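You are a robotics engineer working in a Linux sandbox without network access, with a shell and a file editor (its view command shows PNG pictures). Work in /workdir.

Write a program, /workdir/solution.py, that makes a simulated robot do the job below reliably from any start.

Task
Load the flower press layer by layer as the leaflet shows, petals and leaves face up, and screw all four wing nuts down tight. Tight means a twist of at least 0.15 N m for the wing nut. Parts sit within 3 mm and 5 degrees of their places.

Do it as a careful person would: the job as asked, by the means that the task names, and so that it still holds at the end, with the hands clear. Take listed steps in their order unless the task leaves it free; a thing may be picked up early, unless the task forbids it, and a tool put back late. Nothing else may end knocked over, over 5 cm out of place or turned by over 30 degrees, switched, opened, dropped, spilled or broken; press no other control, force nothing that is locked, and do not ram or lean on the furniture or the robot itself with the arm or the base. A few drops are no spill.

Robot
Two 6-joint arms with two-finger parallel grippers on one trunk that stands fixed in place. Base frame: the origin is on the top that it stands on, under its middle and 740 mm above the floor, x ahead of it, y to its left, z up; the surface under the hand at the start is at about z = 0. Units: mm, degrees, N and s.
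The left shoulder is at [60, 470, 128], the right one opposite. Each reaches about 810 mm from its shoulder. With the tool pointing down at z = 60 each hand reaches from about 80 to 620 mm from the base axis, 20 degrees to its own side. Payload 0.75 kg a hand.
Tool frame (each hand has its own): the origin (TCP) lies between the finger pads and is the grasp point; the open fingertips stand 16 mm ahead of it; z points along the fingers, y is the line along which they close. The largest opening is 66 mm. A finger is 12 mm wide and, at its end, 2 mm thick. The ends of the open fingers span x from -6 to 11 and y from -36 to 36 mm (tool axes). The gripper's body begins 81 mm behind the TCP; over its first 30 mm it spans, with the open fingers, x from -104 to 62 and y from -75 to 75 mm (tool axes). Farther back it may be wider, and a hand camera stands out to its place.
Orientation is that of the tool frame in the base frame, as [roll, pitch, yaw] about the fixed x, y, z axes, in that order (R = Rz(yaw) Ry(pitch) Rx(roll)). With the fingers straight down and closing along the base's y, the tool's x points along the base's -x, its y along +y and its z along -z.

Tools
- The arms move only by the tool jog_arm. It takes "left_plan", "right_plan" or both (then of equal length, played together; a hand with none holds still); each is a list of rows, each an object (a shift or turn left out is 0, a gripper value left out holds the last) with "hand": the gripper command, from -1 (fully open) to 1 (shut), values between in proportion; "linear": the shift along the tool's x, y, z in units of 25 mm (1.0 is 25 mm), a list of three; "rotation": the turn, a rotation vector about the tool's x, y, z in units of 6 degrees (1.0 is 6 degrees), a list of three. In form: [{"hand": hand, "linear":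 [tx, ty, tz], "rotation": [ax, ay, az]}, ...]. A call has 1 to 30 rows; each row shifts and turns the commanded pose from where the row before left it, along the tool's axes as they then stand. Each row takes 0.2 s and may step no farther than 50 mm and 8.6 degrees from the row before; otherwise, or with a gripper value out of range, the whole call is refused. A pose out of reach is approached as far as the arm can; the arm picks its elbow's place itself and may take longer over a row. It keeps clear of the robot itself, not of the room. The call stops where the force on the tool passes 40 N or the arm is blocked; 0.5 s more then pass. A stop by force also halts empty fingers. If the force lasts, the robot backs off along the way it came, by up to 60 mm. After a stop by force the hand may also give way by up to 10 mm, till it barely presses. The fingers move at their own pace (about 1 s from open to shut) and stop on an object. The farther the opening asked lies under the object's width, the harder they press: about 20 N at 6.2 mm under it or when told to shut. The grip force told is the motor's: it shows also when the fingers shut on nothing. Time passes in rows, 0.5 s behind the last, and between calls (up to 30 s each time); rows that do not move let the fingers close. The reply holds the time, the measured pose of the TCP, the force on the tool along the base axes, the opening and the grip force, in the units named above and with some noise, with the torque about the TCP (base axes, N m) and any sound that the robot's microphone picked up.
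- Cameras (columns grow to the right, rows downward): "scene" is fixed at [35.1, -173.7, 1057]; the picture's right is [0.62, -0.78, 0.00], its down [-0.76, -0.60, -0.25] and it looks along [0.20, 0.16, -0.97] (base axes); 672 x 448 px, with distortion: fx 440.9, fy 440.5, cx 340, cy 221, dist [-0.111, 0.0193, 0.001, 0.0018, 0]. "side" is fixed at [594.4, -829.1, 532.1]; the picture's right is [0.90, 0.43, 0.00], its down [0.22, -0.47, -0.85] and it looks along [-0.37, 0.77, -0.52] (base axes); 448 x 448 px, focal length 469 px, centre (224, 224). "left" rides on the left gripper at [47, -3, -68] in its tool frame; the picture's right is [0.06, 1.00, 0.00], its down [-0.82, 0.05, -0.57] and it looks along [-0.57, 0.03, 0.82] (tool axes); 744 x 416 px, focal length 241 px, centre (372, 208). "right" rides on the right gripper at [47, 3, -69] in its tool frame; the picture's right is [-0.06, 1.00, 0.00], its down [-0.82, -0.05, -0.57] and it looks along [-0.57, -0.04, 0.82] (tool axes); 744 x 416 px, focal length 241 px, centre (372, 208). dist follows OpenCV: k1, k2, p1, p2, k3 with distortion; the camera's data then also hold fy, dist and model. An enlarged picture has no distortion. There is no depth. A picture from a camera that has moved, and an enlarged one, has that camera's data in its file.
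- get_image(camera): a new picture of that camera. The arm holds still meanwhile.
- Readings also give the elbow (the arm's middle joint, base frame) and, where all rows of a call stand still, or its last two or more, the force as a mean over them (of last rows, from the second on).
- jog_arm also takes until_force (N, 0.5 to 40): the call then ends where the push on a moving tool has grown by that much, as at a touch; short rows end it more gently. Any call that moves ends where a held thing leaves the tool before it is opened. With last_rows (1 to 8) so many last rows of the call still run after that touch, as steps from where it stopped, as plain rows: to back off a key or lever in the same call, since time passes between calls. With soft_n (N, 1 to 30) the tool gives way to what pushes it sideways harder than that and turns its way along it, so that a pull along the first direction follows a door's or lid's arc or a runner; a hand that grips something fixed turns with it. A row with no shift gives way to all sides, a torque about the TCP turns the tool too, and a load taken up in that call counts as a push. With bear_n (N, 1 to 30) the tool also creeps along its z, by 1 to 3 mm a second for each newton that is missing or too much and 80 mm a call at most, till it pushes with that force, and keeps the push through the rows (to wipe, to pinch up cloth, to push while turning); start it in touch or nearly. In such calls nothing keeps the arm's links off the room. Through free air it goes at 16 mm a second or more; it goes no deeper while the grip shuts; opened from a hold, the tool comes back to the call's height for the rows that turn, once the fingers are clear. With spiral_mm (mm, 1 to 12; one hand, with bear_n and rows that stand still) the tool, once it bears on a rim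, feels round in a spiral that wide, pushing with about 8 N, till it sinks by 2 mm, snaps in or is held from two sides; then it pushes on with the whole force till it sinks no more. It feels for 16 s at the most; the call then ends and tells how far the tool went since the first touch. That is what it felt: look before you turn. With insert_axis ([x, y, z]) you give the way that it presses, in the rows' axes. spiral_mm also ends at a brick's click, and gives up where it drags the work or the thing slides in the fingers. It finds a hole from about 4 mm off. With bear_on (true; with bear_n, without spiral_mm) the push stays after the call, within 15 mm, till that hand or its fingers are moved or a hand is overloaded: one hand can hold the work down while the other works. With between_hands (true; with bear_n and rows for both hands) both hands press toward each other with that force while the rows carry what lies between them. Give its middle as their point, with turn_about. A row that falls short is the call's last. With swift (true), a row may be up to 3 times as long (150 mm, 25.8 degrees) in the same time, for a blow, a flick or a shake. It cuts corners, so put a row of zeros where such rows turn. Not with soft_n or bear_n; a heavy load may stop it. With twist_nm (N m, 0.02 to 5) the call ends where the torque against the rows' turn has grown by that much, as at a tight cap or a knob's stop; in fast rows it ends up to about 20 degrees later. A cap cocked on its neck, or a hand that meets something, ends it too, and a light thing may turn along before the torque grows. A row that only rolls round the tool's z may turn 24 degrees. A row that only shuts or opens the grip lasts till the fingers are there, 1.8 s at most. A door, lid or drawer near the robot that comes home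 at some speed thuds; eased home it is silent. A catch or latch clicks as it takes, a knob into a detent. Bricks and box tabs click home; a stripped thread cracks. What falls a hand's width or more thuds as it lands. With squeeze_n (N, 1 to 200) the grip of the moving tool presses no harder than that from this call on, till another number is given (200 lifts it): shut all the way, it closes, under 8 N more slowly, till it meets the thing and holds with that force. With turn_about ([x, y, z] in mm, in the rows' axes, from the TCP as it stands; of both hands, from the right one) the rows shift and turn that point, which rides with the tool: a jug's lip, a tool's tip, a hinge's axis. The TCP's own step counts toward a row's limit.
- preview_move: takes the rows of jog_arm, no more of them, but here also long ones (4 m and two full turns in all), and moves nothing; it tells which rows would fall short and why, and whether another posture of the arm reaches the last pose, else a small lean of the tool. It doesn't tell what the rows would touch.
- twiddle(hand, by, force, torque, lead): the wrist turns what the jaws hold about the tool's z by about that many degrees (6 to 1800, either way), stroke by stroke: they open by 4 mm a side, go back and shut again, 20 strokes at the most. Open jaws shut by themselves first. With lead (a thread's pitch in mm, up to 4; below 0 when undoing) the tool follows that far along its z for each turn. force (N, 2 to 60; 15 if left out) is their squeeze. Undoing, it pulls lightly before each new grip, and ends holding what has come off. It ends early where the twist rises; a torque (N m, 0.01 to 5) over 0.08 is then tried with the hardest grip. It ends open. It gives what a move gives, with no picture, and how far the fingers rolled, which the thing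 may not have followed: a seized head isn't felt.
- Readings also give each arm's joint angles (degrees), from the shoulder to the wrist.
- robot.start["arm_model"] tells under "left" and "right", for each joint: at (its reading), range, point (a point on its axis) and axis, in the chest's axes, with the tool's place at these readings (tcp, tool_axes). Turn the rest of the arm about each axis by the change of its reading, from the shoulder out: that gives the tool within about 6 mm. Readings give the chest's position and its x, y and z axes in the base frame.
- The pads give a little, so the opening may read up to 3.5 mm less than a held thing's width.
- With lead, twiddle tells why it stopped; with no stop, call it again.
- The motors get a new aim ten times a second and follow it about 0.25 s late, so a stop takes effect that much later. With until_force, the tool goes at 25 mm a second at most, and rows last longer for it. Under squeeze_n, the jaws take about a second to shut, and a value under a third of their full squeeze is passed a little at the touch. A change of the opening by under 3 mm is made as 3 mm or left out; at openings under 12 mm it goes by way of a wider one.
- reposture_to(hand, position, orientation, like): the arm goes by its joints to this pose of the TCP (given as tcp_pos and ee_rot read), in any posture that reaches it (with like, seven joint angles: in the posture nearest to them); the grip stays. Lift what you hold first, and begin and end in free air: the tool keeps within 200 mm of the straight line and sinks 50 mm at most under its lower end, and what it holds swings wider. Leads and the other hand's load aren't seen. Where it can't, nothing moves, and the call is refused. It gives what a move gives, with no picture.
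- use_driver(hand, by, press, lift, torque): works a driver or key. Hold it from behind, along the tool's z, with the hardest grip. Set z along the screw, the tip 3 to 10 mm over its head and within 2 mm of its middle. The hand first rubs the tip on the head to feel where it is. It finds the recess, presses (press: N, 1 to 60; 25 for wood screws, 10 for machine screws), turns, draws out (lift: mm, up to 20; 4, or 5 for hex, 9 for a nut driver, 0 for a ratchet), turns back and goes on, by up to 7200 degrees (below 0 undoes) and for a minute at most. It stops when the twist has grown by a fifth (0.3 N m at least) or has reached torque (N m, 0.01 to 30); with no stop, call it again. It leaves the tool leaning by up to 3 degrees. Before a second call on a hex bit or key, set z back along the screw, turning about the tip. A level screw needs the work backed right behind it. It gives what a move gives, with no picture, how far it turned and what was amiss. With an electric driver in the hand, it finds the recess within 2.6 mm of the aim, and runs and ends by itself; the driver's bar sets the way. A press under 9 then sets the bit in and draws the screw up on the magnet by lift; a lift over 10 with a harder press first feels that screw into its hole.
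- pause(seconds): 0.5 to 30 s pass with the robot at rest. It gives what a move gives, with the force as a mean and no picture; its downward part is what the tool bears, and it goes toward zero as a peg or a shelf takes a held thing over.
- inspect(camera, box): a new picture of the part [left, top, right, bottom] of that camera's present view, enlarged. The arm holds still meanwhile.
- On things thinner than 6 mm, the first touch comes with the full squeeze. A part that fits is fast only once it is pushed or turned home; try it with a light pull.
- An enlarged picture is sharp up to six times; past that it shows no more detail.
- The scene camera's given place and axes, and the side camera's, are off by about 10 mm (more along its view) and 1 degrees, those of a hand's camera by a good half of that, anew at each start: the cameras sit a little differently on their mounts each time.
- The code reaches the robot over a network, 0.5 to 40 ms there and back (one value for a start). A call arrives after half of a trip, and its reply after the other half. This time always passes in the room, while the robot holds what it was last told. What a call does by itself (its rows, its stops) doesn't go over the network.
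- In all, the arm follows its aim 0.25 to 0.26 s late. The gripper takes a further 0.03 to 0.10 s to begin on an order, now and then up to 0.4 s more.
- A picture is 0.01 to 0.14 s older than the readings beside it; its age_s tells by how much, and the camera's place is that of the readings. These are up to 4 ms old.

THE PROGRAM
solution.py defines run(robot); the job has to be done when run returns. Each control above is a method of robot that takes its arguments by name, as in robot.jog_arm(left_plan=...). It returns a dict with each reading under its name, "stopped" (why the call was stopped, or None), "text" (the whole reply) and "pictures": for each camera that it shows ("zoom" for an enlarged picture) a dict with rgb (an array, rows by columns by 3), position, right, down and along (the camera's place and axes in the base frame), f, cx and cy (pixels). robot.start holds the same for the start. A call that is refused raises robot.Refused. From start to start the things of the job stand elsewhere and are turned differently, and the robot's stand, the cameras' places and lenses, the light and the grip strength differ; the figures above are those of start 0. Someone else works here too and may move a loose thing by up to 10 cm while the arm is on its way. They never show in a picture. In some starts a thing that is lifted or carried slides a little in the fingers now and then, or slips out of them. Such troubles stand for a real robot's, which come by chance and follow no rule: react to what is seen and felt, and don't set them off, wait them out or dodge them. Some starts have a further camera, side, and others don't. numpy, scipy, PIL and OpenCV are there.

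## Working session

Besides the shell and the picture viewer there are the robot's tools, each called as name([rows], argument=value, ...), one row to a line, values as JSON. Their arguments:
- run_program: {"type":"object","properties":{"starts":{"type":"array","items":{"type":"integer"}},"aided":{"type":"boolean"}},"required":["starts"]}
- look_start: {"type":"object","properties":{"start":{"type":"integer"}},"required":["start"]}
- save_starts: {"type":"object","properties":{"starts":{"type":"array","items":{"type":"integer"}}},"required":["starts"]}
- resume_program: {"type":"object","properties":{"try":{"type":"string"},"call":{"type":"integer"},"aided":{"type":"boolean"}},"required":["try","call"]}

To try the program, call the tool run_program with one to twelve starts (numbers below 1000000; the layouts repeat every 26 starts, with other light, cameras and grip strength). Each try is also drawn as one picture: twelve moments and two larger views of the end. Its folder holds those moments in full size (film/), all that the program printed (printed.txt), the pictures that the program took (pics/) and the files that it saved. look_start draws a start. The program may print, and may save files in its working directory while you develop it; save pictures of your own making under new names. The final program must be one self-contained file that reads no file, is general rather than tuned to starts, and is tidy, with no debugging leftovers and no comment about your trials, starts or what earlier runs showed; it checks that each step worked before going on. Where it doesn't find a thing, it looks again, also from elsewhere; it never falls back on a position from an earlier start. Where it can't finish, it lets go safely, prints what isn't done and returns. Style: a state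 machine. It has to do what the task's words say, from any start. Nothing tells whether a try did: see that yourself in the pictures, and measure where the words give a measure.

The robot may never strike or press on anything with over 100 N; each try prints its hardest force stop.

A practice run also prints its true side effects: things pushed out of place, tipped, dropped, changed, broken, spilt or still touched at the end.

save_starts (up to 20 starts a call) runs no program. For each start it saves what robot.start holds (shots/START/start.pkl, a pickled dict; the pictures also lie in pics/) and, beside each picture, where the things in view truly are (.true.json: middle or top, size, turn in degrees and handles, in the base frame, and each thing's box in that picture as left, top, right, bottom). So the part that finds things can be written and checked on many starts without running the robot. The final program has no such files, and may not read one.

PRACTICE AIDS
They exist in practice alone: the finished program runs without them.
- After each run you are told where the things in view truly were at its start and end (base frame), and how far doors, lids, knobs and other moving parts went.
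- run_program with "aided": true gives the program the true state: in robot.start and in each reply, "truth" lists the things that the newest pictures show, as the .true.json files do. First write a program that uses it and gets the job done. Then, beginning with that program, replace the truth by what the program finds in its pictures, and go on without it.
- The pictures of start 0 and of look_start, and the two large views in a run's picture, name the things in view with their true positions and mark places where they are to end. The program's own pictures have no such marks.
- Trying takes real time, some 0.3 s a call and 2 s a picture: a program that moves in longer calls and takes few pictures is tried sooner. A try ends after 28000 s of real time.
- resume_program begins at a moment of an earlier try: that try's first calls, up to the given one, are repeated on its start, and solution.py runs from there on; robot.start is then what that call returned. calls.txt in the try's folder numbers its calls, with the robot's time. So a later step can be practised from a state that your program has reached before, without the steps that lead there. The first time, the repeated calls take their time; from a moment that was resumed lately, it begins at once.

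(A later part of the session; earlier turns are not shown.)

```bash
cd /workdir; cat src/c_shot.py src/d_kin.py
```

```text
# ---------------------------------------------------------------------------
# Fitting a shape to the edges in a picture
# ---------------------------------------------------------------------------
class Shot:
    """A picture of a hand camera, with the joint readings at which it was taken."""

    def __init__(self, picture, joints, camera):
        self.rgb = np.asarray(picture["rgb"])
        self.focal = picture["f"]
        self.middle = np.array([picture["cx"], picture["cy"]]) - 0.5
        self.joints, self.camera = joints, camera
        self.colours = np.log(cv2.GaussianBlur(self.rgb.astype(np.float32), (0, 0), 0.8) + 12)
        self.clear = np.zeros(self.rgb.shape[:2], np.uint8)
        self.clear[3:-3, 3:-3] = 1

    def pixels(self, points):
        """Where points, given in the camera's frame, show."""
        return points[:, :2] / np.maximum(points[:, 2:], 1) * self.focal + self.middle

    def silhouette(self, shape, pose, margin=0):
        mask = np.zeros_like(self.clear)
        view = inverse(self.camera) @ pose
        for solid in shape.solids:
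            hull = cv2.convexHull(np.rint(self.pixels(carry(view, solid.corners))).astype(np.int32))
            cv2.fillConvexPoly(mask, hull, 1)
            if margin:
                cv2.polylines(mask, [hull], True, 1, 2 * int(margin) + 1)
        return mask

    def cover(self, shape, pose, margin):
        """Leaves out what a thing in the foreground hides."""
        self.clear &= 1 - self.silhouette(shape, pose, 2 + margin * self.focal / 100)

    def sample(self, pixels, image=None):
        return cv2.remap(self.colours if image is None else image, pixels.astype(np.float32), None,
                         cv2.INTER_LINEAR, borderMode=cv2.BORDER_REPLICATE)

    def shows(self, points):
        """Tells which points, given in the camera's frame, are in plain view."""
        size = self.clear.shape
        pixels = np.rint(np.clip(self.pixels(points), 0, (size[1] - 1, size[0] - 1))).astype(int)
        return (points[:, 2] > 10) & (self.clear[pixels[:, 1], pixels[:, 0]] > 0)


class Edges:
    """Points along the visible edges of a shape in a given view (its pose in
    the camera's frame), and how strong an edge the picture has across each."""

    def __init__(self, shot, shape, view, reach, warm):
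        self.shot = shot
        eye = inverse(view)[:3, 3]
        loops = [solid.corners[cv2.convexHull(shot.pixels(carry(view, solid.corners)).astype(np.float32),
                                              returnPoints=False)[:, 0]] for solid in shape.solids]
        outer = sum(map(len, loops))
        loops += [rim for rim in shape.rims if eye[2] > rim[0, 2]]
        first, last = np.vstack(loops), np.vstack([np.roll(loop, -1, axis=0) for loop in loops])
        spans = shot.pixels(carry(view, last)) - shot.pixels(carry(view, first))
        lengths = np.linalg.norm(spans, axis=1) + 1e-9
        ends = np.cumsum(np.minimum(lengths, 2000))
        along = np.arange(1, ends[-1], max(4, ends[-1] / 700))
        piece = np.searchsorted(ends, along)
        part = (ends[piece] - along) / np.minimum(lengths, 2000)[piece]
        points = last[piece] + (first - last)[piece] * part[:, None]
        seen = shot.shows(carry(view, points))
        seen[seen] = ~shape.hides(eye, points[seen], -0.25)
        if warm:
            seen &= piece < outer
        self.points = points[seen]
        tangents = (spans / lengths[:, None])[piece[seen]]
        self.normals = np.c_[tangents[:, 1], -tangents[:, 0]]
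        self.start = shot.pixels(carry(view, self.points))
        if len(self.points) < 12:
            return
        self.step = max(0.5, reach / 40)
        self.offsets = np.arange(-reach, reach + 1e-6, self.step)
        across = self.start[:, None] + self.normals[:, None] * self.offsets[:, None]
        colours = sum(shot.sample(across + tangents[:, None] * k) for k in (-1.5, 0, 1.5)) / 3
        slope = np.gradient(colours, axis=1) / min(self.step, 1.5)
        strength = np.maximum(slope[..., 1] - slope[..., 0], 0) * 2 if warm else np.linalg.norm(slope, axis=2)
        self.strength = strength / (strength + 0.06)
        before, here, after = strength[:, :-2], strength[:, 1:-1], strength[:, 2:]
        self.peaks = np.where((here >= before) & (here > after) & (here > 0.012), self.strength[:, 1:-1], 0)
        self.places = self.offsets[1:-1] + self.step / 2 * np.clip(
            (before - after) / np.minimum(before - 2 * here + after, -1e-9), -1, 1)

    def slopes(self, view):
        """How far each point moves across its edge for a twist of the shape."""
        points = carry(view, self.points)
        depth = points[:, 2:]
        pull = np.c_[self.normals / depth, -(self.normals * points[:, :2]).sum(1, keepdims=True) / depth ** 2]
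        pull = self.shot.focal * pull @ view[:3, :3]
        return np.c_[pull, np.cross(self.points, pull)]

    def misses(self, view, doubt):
        """The way from each point to the likeliest edge, and that edge's strength."""
        moved = ((self.shot.pixels(carry(view, self.points)) - self.start) * self.normals).sum(1)
        ways = self.places - moved[:, None]
        likely = self.peaks * np.exp(-0.5 * (ways / doubt) ** 2)
        best = np.arange(len(ways)), likely.argmax(1)
        return ways[best], np.where(likely[best] > 1e-6, self.peaks[best], 0)

    def search(self, view, twists, blur):
        """The twist, out of many, that lays the points on the strongest edges."""
        size = 2 * int(blur / self.step) + 1
        strength = cv2.blur(cv2.dilate(self.peaks, np.ones((1, size))), (size, 1))
        index = np.rint((twists @ self.slopes(view).T - self.offsets[1]) / self.step).astype(int)
        return twists[strength[np.arange(len(strength)), np.clip(index, 0, strength.shape[1] - 1)].mean(1).argmax()]


class Fit:
    """A shape's pose in a picture. The guess may be off by a slack (mm) along
    the table and by a slack_yaw about the vertical; beyond that, its doubt
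    (mm along and across the table, degrees of tilt and of yaw) holds it."""

    def __init__(self, shot, shape, guess, slack=3.0, slack_yaw=3.0, doubt=(3, 1, 0.5, 3), warm=False):
        self.shot, self.score, self.count = shot, 0.0, 0
        self.view = self.guess = inverse(shot.camera) @ guess
        scale = shot.focal / max(self.view[2, 3], 30)
        size = np.linalg.norm(shape.corners[:, :2], axis=1).max()
        to_own = np.kron(np.eye(2), guess[:3, :3].T)
        spread = np.array(doubt)[[0, 0, 1, 2, 2, 3]] * [1, 1, 1, DEG, DEG, DEG]
        self.prior = to_own @ np.diag(spread ** -2.0) @ to_own.T
        if slack:
            swing = slack_yaw * DEG * size
            edges = Edges(shot, shape, self.view, (1.4 * slack + swing + 1) * scale, warm)
            if len(edges.points) < 12:
                return
            pitch = max(slack / 8, 0.7 / scale)
            steps = np.arange(-slack, slack + pitch / 2, pitch)
            yaws = np.linspace(-slack_yaw, slack_yaw, 2 * min(int(swing / pitch), 6) + 1) if swing > pitch else [0]
            twists = np.array(list(itertools.product(steps, steps, [0], [0], [0], np.multiply(yaws, DEG)))) @ to_own.T
            self.view = self.guess = self.view @ from_twist(edges.search(self.view, twists, 0.6 * pitch * scale))
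            self.refine(shape, max(3, (pitch + 0.4 * doubt[1] + 0.5 * spread[3] * size) * scale), warm)
        for width in (max(3, 0.7 * scale), 2):
            self.refine(shape, width, False)

    def refine(self, shape, width, warm):
        edges = Edges(self.shot, shape, self.view, 2.5 * width + 1, warm)
        self.score, self.count = 0.0, len(edges.points)
        if self.count < 12:
            return
        for doubt in np.geomspace(width, max(1, width / 4), 6):
            ways, strength = edges.misses(self.view, doubt)
            slopes = edges.slopes(self.view)
            weights = strength / (1 + (ways / doubt) ** 2) ** 2 / (3 * doubt ** 2)
            self.information = slopes.T @ (slopes * weights[:, None])
            pull = slopes.T @ (weights * ways) + self.prior @ to_twist(inverse(self.view) @ self.guess)
            self.view = self.view @ from_twist(np.linalg.solve(self.information + self.prior, pull))
        ways, strength = edges.misses(self.view, 1.5)
        near = max(1.2, 0.25 * self.shot.focal / self.view[2, 3])
        self.hits = (abs(ways) < near) & (strength > 0.25)
        self.score, self.edges, self.ways = self.hits.mean(), edges, ways

    @property
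    def pose(self):
        return self.shot.camera @ self.view


# ---------------------------------------------------------------------------
# The arms' kinematics, and their calibration on the press base and the fingers
# ---------------------------------------------------------------------------
SHOULDERS = {"left": np.array([60, 470, 128.1]), "right": np.array([60, -470, 128.1])}
SENSES = {"left": np.array([-1, 1, 1, -1, 1, -1]), "right": np.ones(6)}
JOINT_AXES = (2, 1, 1, 0, 1, 0)
LINKS = (np.eye(4), shift(60, 0, 300) @ turn(1, -90), shift(300), np.eye(4), np.eye(4), shift(199.8) @ turn(1, 90))
JOINT_LOW = np.array([-170, -60, 30, -130, 14, -166])
JOINT_HIGH = np.array([170, 66, 170, 130, 122, 166])


def forward(side, joints):
    """The tool's pose, and the twist (base frame) that a degree of each joint gives."""
    pose = shift(*SHOULDERS[side])
    axes, points = np.empty((6, 3)), np.empty((6, 3))
    for k, (axis, sense, link) in enumerate(zip(JOINT_AXES, SENSES[side], LINKS)):
        axes[k], points[k] = pose[:3, axis] * sense * DEG, pose[:3, 3]
        pose = pose @ turn(axis, joints[k] * sense) @ link
    return pose, np.hstack([np.cross(points, axes), axes]).T


def backward(side, tool):
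    """The joint angles for a tool pose, with the elbow up; None if it is too far."""
    wrist = tool[:3, 3] - 199.8 * tool[:3, 2] - SHOULDERS[side]
    upper, fore, far = np.hypot(60, 300), 300, np.linalg.norm(wrist)
    if not 50 < far < upper + fore:
        return None
    offset = np.arctan2(60, 300) / DEG
    waist = np.arctan2(wrist[1], wrist[0]) / DEG
    lift = np.arccos((upper ** 2 + far ** 2 - fore ** 2) / (2 * upper * far)) + np.arcsin(wrist[2] / far)
    shoulder = 90 - lift / DEG - offset
    elbow = np.arccos((far ** 2 - upper ** 2 - fore ** 2) / (2 * upper * fore)) / DEG + offset
    rest = (turn(1, 90 - shoulder - elbow) @ turn(2, -waist) @ tool @ turn(1, -90))[:3, :3]
    roll = np.arctan2(rest[1, 0], -rest[2, 0]) / DEG
    pitch = np.arccos(np.clip(rest[0, 0], -1, 1)) / DEG
    twist = np.arctan2(rest[0, 1], rest[0, 2]) / DEG
    return np.array([waist, shoulder, elbow, roll, pitch, twist]) * SENSES[side]


class Body:
    """How an arm truly stands for its joint readings. The errors are those of
    the joints' zeros (6), of their sag (6), of the camera's mount (6) and of
    the arm's foot (3)."""

    SPREAD = np.r_[2, 2, 2, 5, 5, 5, 0.01, 0.4, 0.4, 0.6, 0.6, 0.01, 5, 5, 5, [0.6 * DEG] * 3, 1.5, 1.5, 1]

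    def __init__(self, side, given_mount):
        self.side, self.given_mount = side, given_mount
        self.errors = np.zeros(21)

    @property
    def mount(self):
        return self.given_mount @ from_twist(self.errors[12:18])

    def levers(self, joints):
        tool, twists = forward(self.side, joints)
        weight = carry(tool, [0, 0, -100])
        return -(twists[2] + np.cross(twists[3:].T, weight)[:, 2]) / DEG / 500

    def true_joints(self, joints):
        return joints + self.errors[:6] + self.errors[6:12] * self.levers(joints)

    def tool(self, joints):
        return shift(*self.errors[18:]) @ forward(self.side, self.true_joints(joints))[0]

    def joints(self, tool):
        """The readings at which the tool truly has this pose; None if it is too far."""
        true = backward(self.side, shift(*-self.errors[18:]) @ tool)
        if true is None:
            return None
        return 2 * true - self.errors[:6] - self.true_joints(true - self.errors[:6])

    def camera_slopes(self, joints):
        """The camera's pose, and its twist (base frame) for each of the errors."""
        twists = forward(self.side, self.true_joints(joints))[1]
        camera = self.tool(joints) @ self.mount
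        return camera, np.hstack([twists, twists * self.levers(joints), adjoint(camera), np.eye(6)[:, :3]])


class Calibration:
    """Finds both arms' errors from views of the fingers and of the base."""

    SHAKE = np.diag([0.25] * 3 + [0.08 * DEG] * 3) ** 2

    def __init__(self, bodies):
        self.bodies = bodies
        self.places = []
        self.views = []

    def new_place(self, pose):
        """The base stands somewhere new."""
        self.places.append(level(pose[0, 3], pose[1, 3], 0, yaw_of(pose)))

    def add(self, body, fit, of_base):
        there = adjoint(inverse(fit.view))
        noise = there @ self.SHAKE @ there.T * (1 if of_base else 0.2)
        weight = np.linalg.solve(np.eye(6) + fit.information @ noise, fit.information)
        self.views.append((body, fit.shot.joints, fit.view, weight, len(self.places) - 1 if of_base else None))
        self.solve()

    def solve(self):
        size = 21 * len(self.bodies)
        stiffness = np.r_[np.tile(Body.SPREAD, len(self.bodies)) ** -2.0, np.full(3 * len(self.places), 1e-6)]
        for scale in (1e4, 300, 30, 15):
            normal = np.diag(stiffness)
            pull = -stiffness * np.concatenate([body.errors for body in self.bodies] + [np.zeros(3)] * len(self.places))
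            self.misfits = []
            for body, joints, view, weight, place in self.views:
                slopes = np.zeros((6, len(stiffness)))
                own = slopes[:, 21 * self.bodies.index(body):][:, :21]
                if place is None:
                    miss = to_twist(body.mount @ view)
                    own[:, 12:18] = -adjoint(body.mount)
                else:
                    camera, twists = body.camera_slopes(joints)
                    miss = to_twist(inverse(self.places[place]) @ camera @ view)
                    own[:] = -adjoint(inverse(self.places[place])) @ twists
                    slopes[[0, 1, 5], size + 3 * place + np.arange(3)] = 1
                self.misfits.append(miss @ weight @ miss)
                weighted = slopes.T @ weight / (1 + self.misfits[-1] / scale)
                normal += weighted @ slopes
                pull += weighted @ miss
            step = np.linalg.solve(normal, pull)
            for body, change in zip(self.bodies, step[:size].reshape(-1, 21)):
                body.errors += change
            for place, (x, y, yaw) in enumerate(step[size:].reshape(-1, 3)):
                self.places[place] = self.places[place] @ level(x, y, 0, yaw / DEG)
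        self.covariance = np.linalg.inv(normal)
```

```bash
cd /workdir; cat src/e_arm.py dev/c1.py dev/ov.py dev/m.py
```

```text
# ---------------------------------------------------------------------------
# Moving an arm and looking with its camera
# ---------------------------------------------------------------------------
class Trouble(Exception):
    """A step did not work."""


def camera_of(picture):
    pose = shift(*picture["position"])
    pose[:3, :3] = Rotation.from_matrix(np.c_[picture["right"], picture["down"], picture["along"]]).as_matrix()
    return pose


def eased(count):
    """Shares of a way, row by row, that begin and end gently."""
    share = np.arange(1, count + 1) / count
    return share ** 2 * (3 - 2 * share)


class Arm:
    """One arm. Its aim is the joint angles last commanded. The joints trail the
    aim by a lag, which is steady as long as the tool keeps going down; so every
    exact move comes from above."""

    APPROACH = (0.6, 1, 1, 0.65, 0.35, 0.15, 0.04, 0, 0)
    USUAL_LAG = np.array([0, 0.5, 0, 0, 0.2, 0])

    def __init__(self, robot, side):
        self.robot, self.side = robot, side
        self.opening = OPEN
        self.lag = self.USUAL_LAG
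        self.read(robot.start)
        self.aim, self.aim_known = self.joints - self.lag, False
        picture = robot.get_image(camera=side)["pictures"][side]
        self.body = Body(side, inverse(forward(side, self.joints)[0]) @ camera_of(picture))
        self.lens = picture["f"], np.array([picture["cx"], picture["cy"]]), np.flip(picture["rgb"].shape[:2])

    def read(self, reply):
        told = shift(*reply[self.side + "_tcp_pos"])
        told[:3, :3] = Rotation.from_euler("xyz", reply[self.side + "_ee_rot"], degrees=True).as_matrix()
        self.joints = backward(self.side, told)
        if self.joints is None:
            self.joints = np.delete(reply[self.side + "_joint angles"], 2)
        self.gap = reply[self.side + "_finger_gap"]
        self.force = np.array(reply[self.side + "_wrist_force"])
        self.torque = np.array(reply[self.side + "_torque"])

    @property
    def tool(self):
        return self.body.tool(self.joints)

    @property
    def goal(self):
        return self.body.tool(self.aim + self.lag)

    def solve(self, tool, bend=0):
        """The readings for a tool pose; None where the arm cannot take it with
        so many degrees of elbow to spare."""
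        joints = self.body.joints(tool)
        if joints is None or (joints < JOINT_LOW + [0, 0, bend, 0, 0, 0]).any() or (joints > JOINT_HIGH).any():
            return None
        return joints

    def need(self, tool):
        joints = self.solve(tool)
        if joints is None:
            raise Trouble(f"the {self.side} arm cannot reach {np.rint(tool[:3, 3])}")
        return joints

    def send(self, aims, **options):
        """Plays joint aims, a row for each. Returns why the arm stopped short, or None."""
        rows = []
        for aim in aims:
            whole = to_twist(inverse(forward(self.side, self.aim)[0]) @ forward(self.side, aim)[0])
            only_roll = abs(aim - self.aim)[:5].max() < 1e-9
            count = 1 + int(max(np.linalg.norm(whole[:3]) / 46, np.linalg.norm(whole[3:]) / DEG / (23 if only_roll else 8.2)))
            for joints in np.linspace(self.aim, aim, count + 1)[1:]:
                step = to_twist(inverse(forward(self.side, self.aim)[0]) @ forward(self.side, joints)[0])
                rows.append({"hand": float(1 - 2 * self.opening / OPEN), "linear": (step[:3] / 25).round(6).tolist(),
                             "rotation": (step[3:] / DEG / 6).round(6).tolist()})
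                self.aim = joints
        for first in range(0, len(rows), 30):
            reply = self.robot.jog_arm(**{self.side + "_plan": rows[first:first + 30]}, **options)
            self.read(reply)
            if reply["stopped"] or abs(self.joints - self.aim).max() > 6:
                self.aim, self.aim_known = self.joints, False
                return reply["stopped"] or "the arm fell short"
        return None

    def play(self, aims):
        stopped = self.send(aims)
        if stopped:
            raise Trouble(stopped)

    def renew_aim(self):
        """A stop leaves the commanded pose uncertain; in free air it is set anew."""
        if not self.aim_known:
            told = forward(self.side, self.aim)[0]
            try:
                self.read(self.robot.reposture_to(
                    hand=self.side, position=told[:3, 3].tolist(), like=np.insert(self.aim, 2, 0).tolist(),
                    orientation=Rotation.from_matrix(told[:3, :3]).as_euler("xyz", degrees=True).tolist()))
                self.aim_known = True
            except self.robot.Refused:
                pass

    def line(self, tool, pace):
        """Aims along a straight line to a tool pose, at about so many mm a row."""
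        first = self.goal
        way, swing = tool[:3, 3] - first[:3, 3], to_twist(inverse(first) @ tool) * [0, 0, 0, 1, 1, 1]
        count = 3 + int(max(np.linalg.norm(way) / pace, np.linalg.norm(swing) / DEG / 5))
        aims = []
        for share in eased(count):
            joints = self.body.joints(shift(*way * share) @ first @ from_twist(swing * share))
            if joints is None or joints[2] < JOINT_LOW[2] - 8:
                break
            aims.append(joints - self.lag)
        return aims or [self.aim]

    def rise(self, height, pace=25):
        """Lifts the tool straight up to a height, or as far as the arm allows."""
        if self.tool[2, 3] < height - 15:
            self.play(self.line(shift(z=height + 8 - self.goal[2, 3]) @ self.goal, pace))
        self.renew_aim()

    def swing(self, joints, rest=0):
        """Goes by the joints, which bows the way upward and outward."""
        target = joints - self.lag
        poses = [forward(self.side, aim)[0] for aim in np.linspace(self.aim, target, 7)]
        steps = np.array([to_twist(inverse(a) @ b) for a, b in zip(poses, poses[1:])])
        count = 3 + int(6 * max(np.linalg.norm(steps[:, :3], axis=1).max() / 30,
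                                np.linalg.norm(steps[:, 3:], axis=1).max() / DEG / 5.4))
        legs = 1 + count // 28
        for end in np.linspace(self.aim, target, legs + 1)[1:]:
            aims = self.aim + np.outer(eased(min(28, count // legs + 2 * (legs > 1))), end - self.aim)
            self.play(list(aims) + [end] * (rest if np.allclose(end, target) else 0))

    def travel(self, tool, height):
        """Goes to a tool pose, over all things lower than a height, and comes to rest."""
        joints = self.need(tool)
        self.rise(height)
        self.lag = self.USUAL_LAG
        above = self.body.joints(shift(z=max(0, height + 8 - tool[2, 3])) @ tool)
        if above is None or above[2] < JOINT_LOW[2] - 8:
            above = joints - [0, (height + 8 - tool[2, 3]) / 9, 0, 0, 0, 0]
        if abs(above - joints).max() > 0.5:
            self.swing(above)
        self.swing(joints, rest=2)

    def settle(self, tool, tolerance=0.7, tries=6):
        """Comes down to a tool pose again and again, learning the lag, till it is there."""
        joints = self.need(tool)
        above = self.solve(shift(z=32) @ tool)
        lift = np.array([0, -3.4, 0, 0, 0, 0]) if above is None else above - joints
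        for attempt in range(tries):
            self.play([joints - self.lag + lift * share for share in self.APPROACH])
            lag, miss = self.joints - self.aim, self.tool[:3, 3] - tool[:3, 3]
            if np.hypot(*miss[:2]) < tolerance and abs(miss[2]) < 3:
                break
            self.lag = self.lag + (lag - self.lag) * (0.5 if attempt else 0.8)
        self.lag = lag

    def lower(self, tool, pace=9, **options):
        """Goes on down to a tool pose. Returns why it stopped short, or None."""
        aims = self.line(tool, pace)
        return self.send(aims + aims[-1:], **options)

    def grip(self, opening, **options):
        self.opening = opening
        return self.send([self.aim], **options)

    def shoot(self, points=None, box=None):
        """A picture: the whole view, a box of it, or the part around some points."""
        focal, middle, size = self.lens
        if points is not None:
            seen = carry(inverse(self.tool @ self.body.mount), points)
            pixels = np.clip(seen[:, :2] / np.maximum(seen[:, 2:], 20) * focal + middle, 0, size)
            half = np.clip(max(np.ptp(pixels, axis=0) / size), 1 / 6, 1) * size / 2
            centre = np.clip((pixels.min(0) + pixels.max(0)) / 2, half, size - half)
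            box = np.r_[centre - half, centre + half] if half[0] < 0.45 * size[0] else None
        if box is None:
            picture = self.robot.get_image(camera=self.side)["pictures"][self.side]
        else:
            picture = self.robot.inspect(camera=self.side, box=[float(v) for v in box])["pictures"]["zoom"]
        joints = backward(self.side, camera_of(picture) @ inverse(self.body.given_mount))
        self.joints = self.joints if joints is None else joints
        shot = Shot(picture, self.joints, self.tool @ self.body.mount)
        shot.cover(fingers(self.gap, True), self.tool, 1)
        return shot

    def viewpoint(self, point, yaw, lean, distance):
        """The tool pose that has a point in the middle of the camera's free field."""
        tool = pointing_down(yaw, lean)
        return shift(*(point - carry(tool @ self.body.mount, np.array([0, -0.45, 0.893]) * distance))) @ tool
import pickle
def run(robot):
    arms={s:Arm(robot,s) for s in('left','right')}; cal=Calibration([a.body for a in arms.values()]); out={'survey':[],'finger':[],'base':[]}
    t=[x for x in robot.start['truth'] if x['name']=='press base'][0]; cal.new_place(level(*t['centre'][:2],0,t['yaw']))
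    def park(a): a.travel(shift(290,(520 if a.side=='left' else -520),260)@pointing_down(0),200)
    for a in arms.values(): park(a)
    for a in arms.values():
        sg=1 if a.side=='left' else -1
        a.grip(40); s=a.shoot(box=[272,104,472,216]); s.clear[3:-3,3:-3]=1
        f=Fit(s,fingers(a.gap),a.tool,10,0,(8,8,.6,.6)); f=Fit(s,fingers(a.gap),f.pose,2,0,(8,8,.6,.6)); out['finger'].append(f); print('finger',round(f.score,2))
        if f.score>.8: cal.add(a.body,f,False)
        a.grip(66)
        for x,lean in ((130,-6),(290,2),(450,16)):
            a.travel(a.viewpoint(np.array([x,sg*230,0]),0,lean,400),200)
            for box in ([110,0,396,160],[348,0,634,160]):
                s=a.shoot(box=box); s.side=a.side; out['survey'].append(s)
        for k in range(7):
            B=cal.places[0]; c=carry(B,[0,0,30]); best=None
            for yaw,lean,d in itertools.product(range(-180,180,30),(-10,5,20,35),(230,320,420)):
                T=a.viewpoint(c,yaw,lean,d); q=a.solve(T,8)
                if q is None or T[2,3]<130 or abs(q[3])>70: continue
                P=carry(T,[(x,y,-90) for x in(-104,62) for y in(-75,75)])
                if P[:,0].max()>500 or P[:,0].min()<70: continue
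                if k==0: gain=-d-abs(yaw)*3-abs(lean-5)*3
                else:
                    cam,J=a.body.camera_slopes(q); i=21*cal.bodies.index(a.body); Jf=np.zeros((6,len(cal.covariance))); Jf[:,i:i+21]=adjoint(inverse(B))@J; Jf[[0,1,5],-3+np.arange(3)]=-1
                    N=np.diag([.3*d/230]*3+[.1*DEG*d/230]*3)**2; gain=np.linalg.slogdet(np.eye(6)+np.linalg.solve(N,Jf@cal.covariance@Jf.T))[1]
                if best is None or gain>best[0]: best=gain,T,(yaw,lean,d)
            a.travel(best[1],130); m=35 if k<2 else 12
            s=a.shoot(carry(B,np.vstack([at_height(rectangle(75+m,41+m),0),at_height(STUDS,80)])))
            if k<2: f=Fit(s,BASE,B,30,8,(20,10,4,8),True); f=Fit(s,BASE,f.pose,4,2,(20,10,4,8))
            else: f=Fit(s,BASE,B,6,2,(6,4,1.5,2))
            f.side=a.side; out['base'].append(f)
            if f.score>.75: cal.add(a.body,f,True)
        park(a)
    print([round(float(f.score),2) for f in out['base']],np.round(cal.misfits))
    for f in out['finger']+out['base']: f.shot.colours=None; f.edges=None
    for s in out['survey']: s.colours=None
    out=dict(survey=[vars(s) for s in out['survey']],base=[dict(vars(f),shot=vars(f.shot)) for f in out['base']],finger=[dict(vars(f),shot=vars(f.shot)) for f in out['finger']],bodies={h:vars(a.body) for h,a in arms.items()},place=cal.places[0])
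    pickle.dump(out,open('data.pkl','wb'))
import pickle,glob,os,json,sys,time
np.set_printoptions(precision=2,suppress=True,linewidth=200)
def overlay(fit,extra=None,text=''):
    im=np.ascontiguousarray(fit.shot.rgb[...,::-1]).copy()
    if fit.count>=12:
        for p,o in zip(fit.shot.pixels(carry(fit.view,fit.edges.points)),fit.hits): cv2.circle(im,tuple(np.round(p*16).astype(int)),14,(0,255,0) if o else (0,0,255),-1,cv2.LINE_AA,4)
    cv2.putText(im,f'{text} s={fit.score:.2f} n={fit.count}',(3,410),0,.6,(255,0,255),2)
    return im
def montage(ims,cols=3,sc=.6,out='v/a.png'):
    ims=[cv2.resize(i,None,fx=sc,fy=sc,interpolation=cv2.INTER_AREA) for i in ims]; ims+=[ims[0]*0]*(-len(ims)%cols)
    cv2.imwrite(out,np.vstack([np.hstack(ims[i:i+cols]) for i in range(0,len(ims),cols)]))
def camera_of(p):
    T=shift(*p['position']); T[:3,:3]=Rotation.from_matrix(np.c_[p['right'],p['down'],p['along']]).as_matrix(); return T
def oldlog(run):
    L=pickle.load(open(run+'/log.pkl','rb'))
    for e in L:
        if e['kind']=='pic': e['pic']['rgb']=cv2.imread(run+'/'+e['file'])[...,::-1]
    return L
def D(t): return t*[1,1,1,1/DEG,1/DEG,1/DEG]
def read_pose(r,h):
    T=shift(*r[h+'_tcp_pos']); T[:3,:3]=Rotation.from_euler('xyz',r[h+'_ee_rot'],degrees=True).as_matrix(); return T
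def quality(f,shape,move=True):
    v=f.view.copy()
    if move: f.refine(shape,2,False); f.refine(shape,2,False); e=f.edges
    else: e=Edges(f.shot,shape,f.view,6,False)
    if len(e.points)<12: f.view=v; return 0
    w,s=e.misses(f.view,1.5); f.view=v
    return (s*np.exp(-.5*(w/.8)**2)).mean()
def tune(make,P,steps,fits,move=True,rounds=3):
    ev=lambda P:np.mean([quality(f,s,move) for s in [make(**P)] for f in fits])
    best=ev(P)
    for r in range(rounds):
        for k,st in steps.items():
            st=st/2**r
            for sg in(1,-1):
                moved=False
                while True:
                    Q=dict(P); Q[k]=round(Q[k]+sg*st,3); v=ev(Q)
                    if v>best+1e-4: best,P,moved=v,Q,True
                    else: break
                if moved: break
        if move:
            s=make(**P)
            for f in fits: f.refine(s,2,False)
        best=ev(P); print(round(best,4),P,flush=True)
    return P
#!/usr/bin/env python3
"""montage: m.py out cols [scale] files..."""
import sys,numpy as np,cv2,os
out=sys.argv[1];cols=int(sys.argv[2]);sc=float(sys.argv[3]);fs=sys.argv[4:]
ims=[cv2.imread(f) for f in fs]
ims=[cv2.resize(i,None,fx=sc,fy=sc,interpolation=cv2.INTER_AREA if sc<1 else cv2.INTER_CUBIC) for i in ims]
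H=max(i.shape[0] for i in ims);W=max(i.shape[1] for i in ims)
rows=(len(ims)+cols-1)//cols
M=np.zeros((H*rows,W*cols,3),np.uint8)
for k,(i,f) in enumerate(zip(ims,fs)):
    cv2.putText(i,os.path.basename(f)[:-4],(3,14),0,0.5,(0,0,255),1)
    M[k//cols*H:k//cols*H+i.shape[0],k%cols*W:k%cols*W+i.shape[1]]=i
cv2.imwrite(out,M)
```

View /workdir/start0/pics/000_scene.png

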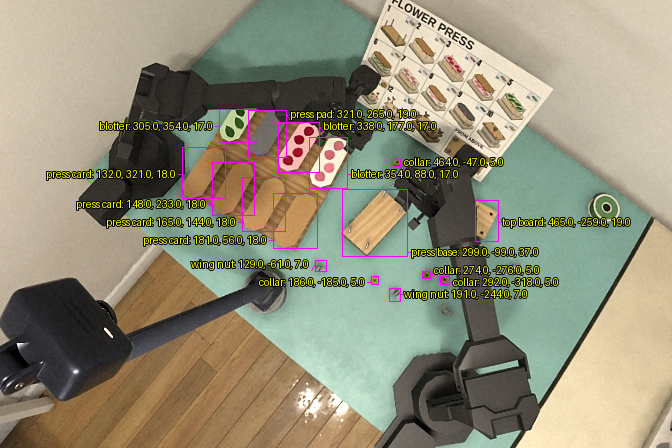

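```bash
cd /workdir; ls runs/016_start9 runs/016_start9/pics | head -60; cat lay.py; python3 lay.py | head -60
```

```text
runs/016_start9:
calls.txt
data.pkl
film
film.png
pics
printed.txt
solution.py

runs/016_start9/pics:
000_left.json
000_left.png
000_right.json
000_right.png
000_scene.json
000_scene.png
000_side.json
000_side.png
001_left.json
001_left.png
002_right.json
002_right.png
010_zoom.json
010_zoom.png
014_zoom.json
014_zoom.png
015_zoom.json
015_zoom.png
017_zoom.json
017_zoom.png
018_zoom.json
018_zoom.png
020_zoom.json
020_zoom.png
021_zoom.json
021_zoom.png
024_zoom.json
024_zoom.png
028_zoom.json
028_zoom.png
030_zoom.json
030_zoom.png
034_zoom.json
034_zoom.png
039_zoom.json
039_zoom.png
043_zoom.json
043_zoom.png
047_zoom.json
047_zoom.png
054_zoom.json
054_zoom.png
058_zoom.json
058_zoom.png
059_zoom.json
059_zoom.png
061_zoom.json
061_zoom.png
062_zoom.json
062_zoom.png
import json,glob,numpy as np,pickle
L={}
for s in range(26):
    th={}
    for f in glob.glob(f'shots/{s}/pics/*.true.json'):
        for t in json.load(open(f))['things']:
            th[(t['name'],tuple(t['centre']))]=t
    L[s]=list(th.values())
    g=lambda n:[t for t in L[s] if t['name']==n]
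    f=lambda t:'(%d,%d,%d)'%(t['centre'][0],t['centre'][1],t['yaw'])
    b=g('press base')[0]; c=np.array(b['centre'][:2])
    cards=sorted(g('press card'),key=lambda t:t['centre'][1]); bl=sorted(g('blotter'),key=lambda t:t['centre'][1])
    print(s,'base',f(b),'dL %d dR %d'%(np.hypot(*(c-[60,470])),np.hypot(*(c-[60,-470]))),'card0',f(cards[0]),'bl0',f(bl[0]),'top',*map(f,g('top board')),'col',*map(f,g('collar')),'nut',*map(f,g('wing nut')))
pickle.dump(L,open('v/lay.pkl','wb'))
0 base (299,-99,-4) dL 617 dR 441 card0 (181,56,9) bl0 (354,88,12) top (465,-259,-82) col (464,-47,-123) (186,-185,-80) (292,-318,-16) (274,-276,-7) nut (129,-61,88) (191,-244,-99)
1 base (395,-29,19) dL 601 dR 553 card0 (262,114,1) bl0 (438,122,4) top (453,-173,-6) col (196,-58,78) (225,-109,68) (334,-150,116) (200,-364,-113) nut (178,-125,-161) (335,-209,-30)
2 base (304,70,-169) dL 468 dR 592 card0 (243,240,-8) bl0 (418,219,-5) top (425,-143,145) col (187,-258,115) (476,-27,87) (328,-366,156) (70,-188,-84) nut (113,-12,-163) (287,-109,163)
3 base (374,-107,107) dL 656 dR 479 card0 (187,94,-10) bl0 (361,68,-7) top (453,-347,162) col (488,-90,101) (276,-132,-32) (167,-192,78) (148,-149,5) nut (213,-257,65) (261,-193,161)
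4 base (336,77,159) dL 480 dR 612 card0 (256,234,1) bl0 (431,242,4) top (448,-100,106) col (162,166,-81) (282,-87,96) (87,-199,-6) (364,-218,-79) nut (73,-39,-145) (308,-129,87)
5 base (443,-244,3) dL 810 dR 444 card0 (193,207,-16) bl0 (363,162,-13) top (429,-409,-156) col (417,-157,-44) (274,35,-128) (350,2,-132) (293,-238,154) nut (415,-94,150) (273,-196,-178)
6 base (371,-27,15) dL 586 dR 541 card0 (229,104,2) bl0 (404,113,5) top (439,-248,-90) col (132,-317,70) (192,-63,-10) (201,-5,81) (441,-400,180) nut (293,-255,98) (246,-254,28)
7 base (127,-61,102) dL 535 dR 414 card0 (252,125,2) bl0 (427,136,5) top (435,-305,-127) col (270,-387,34) (265,-440,-133) (305,-120,145) (455,-117,174) nut (151,-217,41) (233,-246,21)
8 base (286,-48,-14) dL 565 dR 478 card0 (259,142,0) bl0 (435,147,3) top (541,-328,137) col (479,22,-23) (396,-289,-84) (244,-176,137) (367,-250,50) nut (303,-144,99) (277,-239,60)
9 base (279,-42,86) dL 556 dR 480 card0 (237,100,7) bl0 (411,125,10) top (456,-251,-74) col (96,-283,150) (418,23,-57) (269,-362,-107) (485,-392,99) nut (438,-73,159) (339,-213,-79)
10 base (274,-53,-107) dL 565 dR 468 card0 (210,119,-8) bl0 (385,98,-5) top (443,-118,-102) col (380,10,-108) (353,-450,-6) (279,-475,55) (202,-186,173) nut (341,-198,6) (92,-240,119)
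11 base (315,-25,-155) dL 556 dR 512 card0 (250,118,-2) bl0 (426,115,1) top (362,-203,65) col (463,-370,-141) (458,-73,53) (90,-251,3) nut (142,-170,21) (209,-254,7) (345,-362,-157)
12 base (313,31,121) dL 506 dR 561 card0 (254,213,-5) bl0 (430,201,-2) top (385,-265,-29) col (104,-349,179) (284,-117,112) (80,-145,129) (207,-230,131) nut (88,-11,-42) (338,-152,141)
13 base (397,-59,164) dL 627 dR 531 card0 (261,88,10) bl0 (433,122,13) top (438,-250,-116) col (212,-357,136) (335,-410,166) (226,-42,50) (328,-205,118) nut (185,-139,11) (258,-204,60)
14 base (301,-51,-112) dL 574 dR 483 card0 (205,131,-8) bl0 (380,111,-5) top (402,-330,-105) col (303,-375,-157) (481,-34,-109) (151,-105,-70) (215,-477,21) nut (243,-187,20) (326,-212,167)
15 base (411,-154,95) dL 715 dR 472 card0 (200,48,-5) bl0 (375,38,-2) top (475,-406,-98) col (333,-262,67) (128,-277,-75) (487,-159,-147) (273,-32,-78) nut (324,-187,-16) (225,-261,178)
16 base (325,-49,70) dL 582 dR 497 card0 (266,115,-1) bl0 (442,117,2) top (374,-422,-18) col (146,-57,-56) (180,-252,-67) (203,25,160) (265,-174,-85) nut (381,-192,165) (75,-217,14)
17 base (427,-51,-68) dL 637 dR 557 card0 (204,122,-7) bl0 (379,105,-4) top (430,-461,-96) col (483,-262,148) (212,-46,177) (311,-133,-142) (245,-307,-69) nut (393,-180,13) (222,-173,158)
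18 base (326,-38,-154) dL 573 dR 507 card0 (190,132,-13) bl0 (362,98,-10) top (437,-308,-88) col (312,-327,-71) (447,-69,69) (386,-169,-97) (446,-140,172) nut (140,-199,72) (309,-384,-78)
19 base (367,-22,-10) dL 579 dR 543 card0 (215,93,1) bl0 (390,101,4) top (269,-514,21) col (118,-262,-98) (220,-202,78) (204,-348,-107) (247,-110,80) nut (263,-163,-164) (188,-258,-148)
20 base (249,58,-128) dL 453 dR 560 card0 (224,233,-10) bl0 (398,208,-7) top (459,-231,-177) col (431,-123,-130) (174,-165,-40) (508,-67,-105) (412,-77,77) nut (298,-150,-25) (300,-201,-23)
21 base (236,-39,-147) dL 538 dR 465 card0 (255,149,-5) bl0 (431,139,-2) top (438,-192,-82) col (229,-239,49) (291,69,68) (326,-291,174) (355,-210,-121) nut (235,-143,7) (208,-324,-50)
22 base (315,-135,98) dL 656 dR 421 card0 (184,19,-7) bl0 (360,3,-4) top (400,-334,109) col (410,-75,53) (282,-439,118) (284,-301,148) (441,-165,-4) nut (179,-80,-156) (154,-215,166)
23 base (431,-151,-119) dL 723 dR 489 card0 (226,128,-6) bl0 (401,113,-3) top (398,-323,159) col (282,-121,152) (374,35,-56) (359,-499,147) (126,-295,161) nut (226,-114,29) (171,-140,4)
24 base (330,-45,-90) dL 581 dR 503 card0 (204,113,-6) bl0 (379,99,-3) top (458,-266,1) col (192,-35,-50) (230,25,100) (395,-152,-147) (242,-125,34) nut (238,-72,-124) (269,-218,-146)
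25 base (395,65,9) dL 525 dR 631 card0 (252,230,-3) bl0 (428,226,0) top (404,-238,172) col (265,-396,28) (454,-100,102) (248,37,-106) (501,-66,-14) nut (221,-48,108) (314,-53,129)
```

```bash
cd /workdir; P=runs/016_start9/pics; python3 dev/m.py v/a.png 2 0.9 $P/014_zoom.png $P/015_zoom.png $P/017_zoom.png $P/018_zoom.png $P/020_zoom.png $P/021_zoom.png;  python3 dev/m.py v/b.png 2 0.9 $P/058_zoom.png $P/059_zoom.png $P/061_zoom.png $P/062_zoom.png $(ls $P/*zoom.png | sed -n '20,21p'); ls $P/*.png | wc -l; ls $P/*zoom.png | xargs -n1 basename | tr '\n' ' '; cat runs/016_start9/printed.txt
```

```text
34
010_zoom.png 014_zoom.png 015_zoom.png 017_zoom.png 018_zoom.png 020_zoom.png 021_zoom.png 024_zoom.png 028_zoom.png 030_zoom.png 034_zoom.png 039_zoom.png 043_zoom.png 047_zoom.png 054_zoom.png 058_zoom.png 059_zoom.png 061_zoom.png 062_zoom.png 064_zoom.png 065_zoom.png 068_zoom.png 071_zoom.png 073_zoom.png 077_zoom.png 081_zoom.png 085_zoom.png 088_zoom.png finger 1.0
finger 1.0
[0.96, 0.94, 0.97, 0.98, 0.85, 0.93, 0.97, 0.88, 0.7, 0.93, 0.9, 0.89, 0.85, 0.77] [14.  2.  2.  4.  2.  4.  4.  1.  8.  5.  1.  4.  3.  2. 15.]
```

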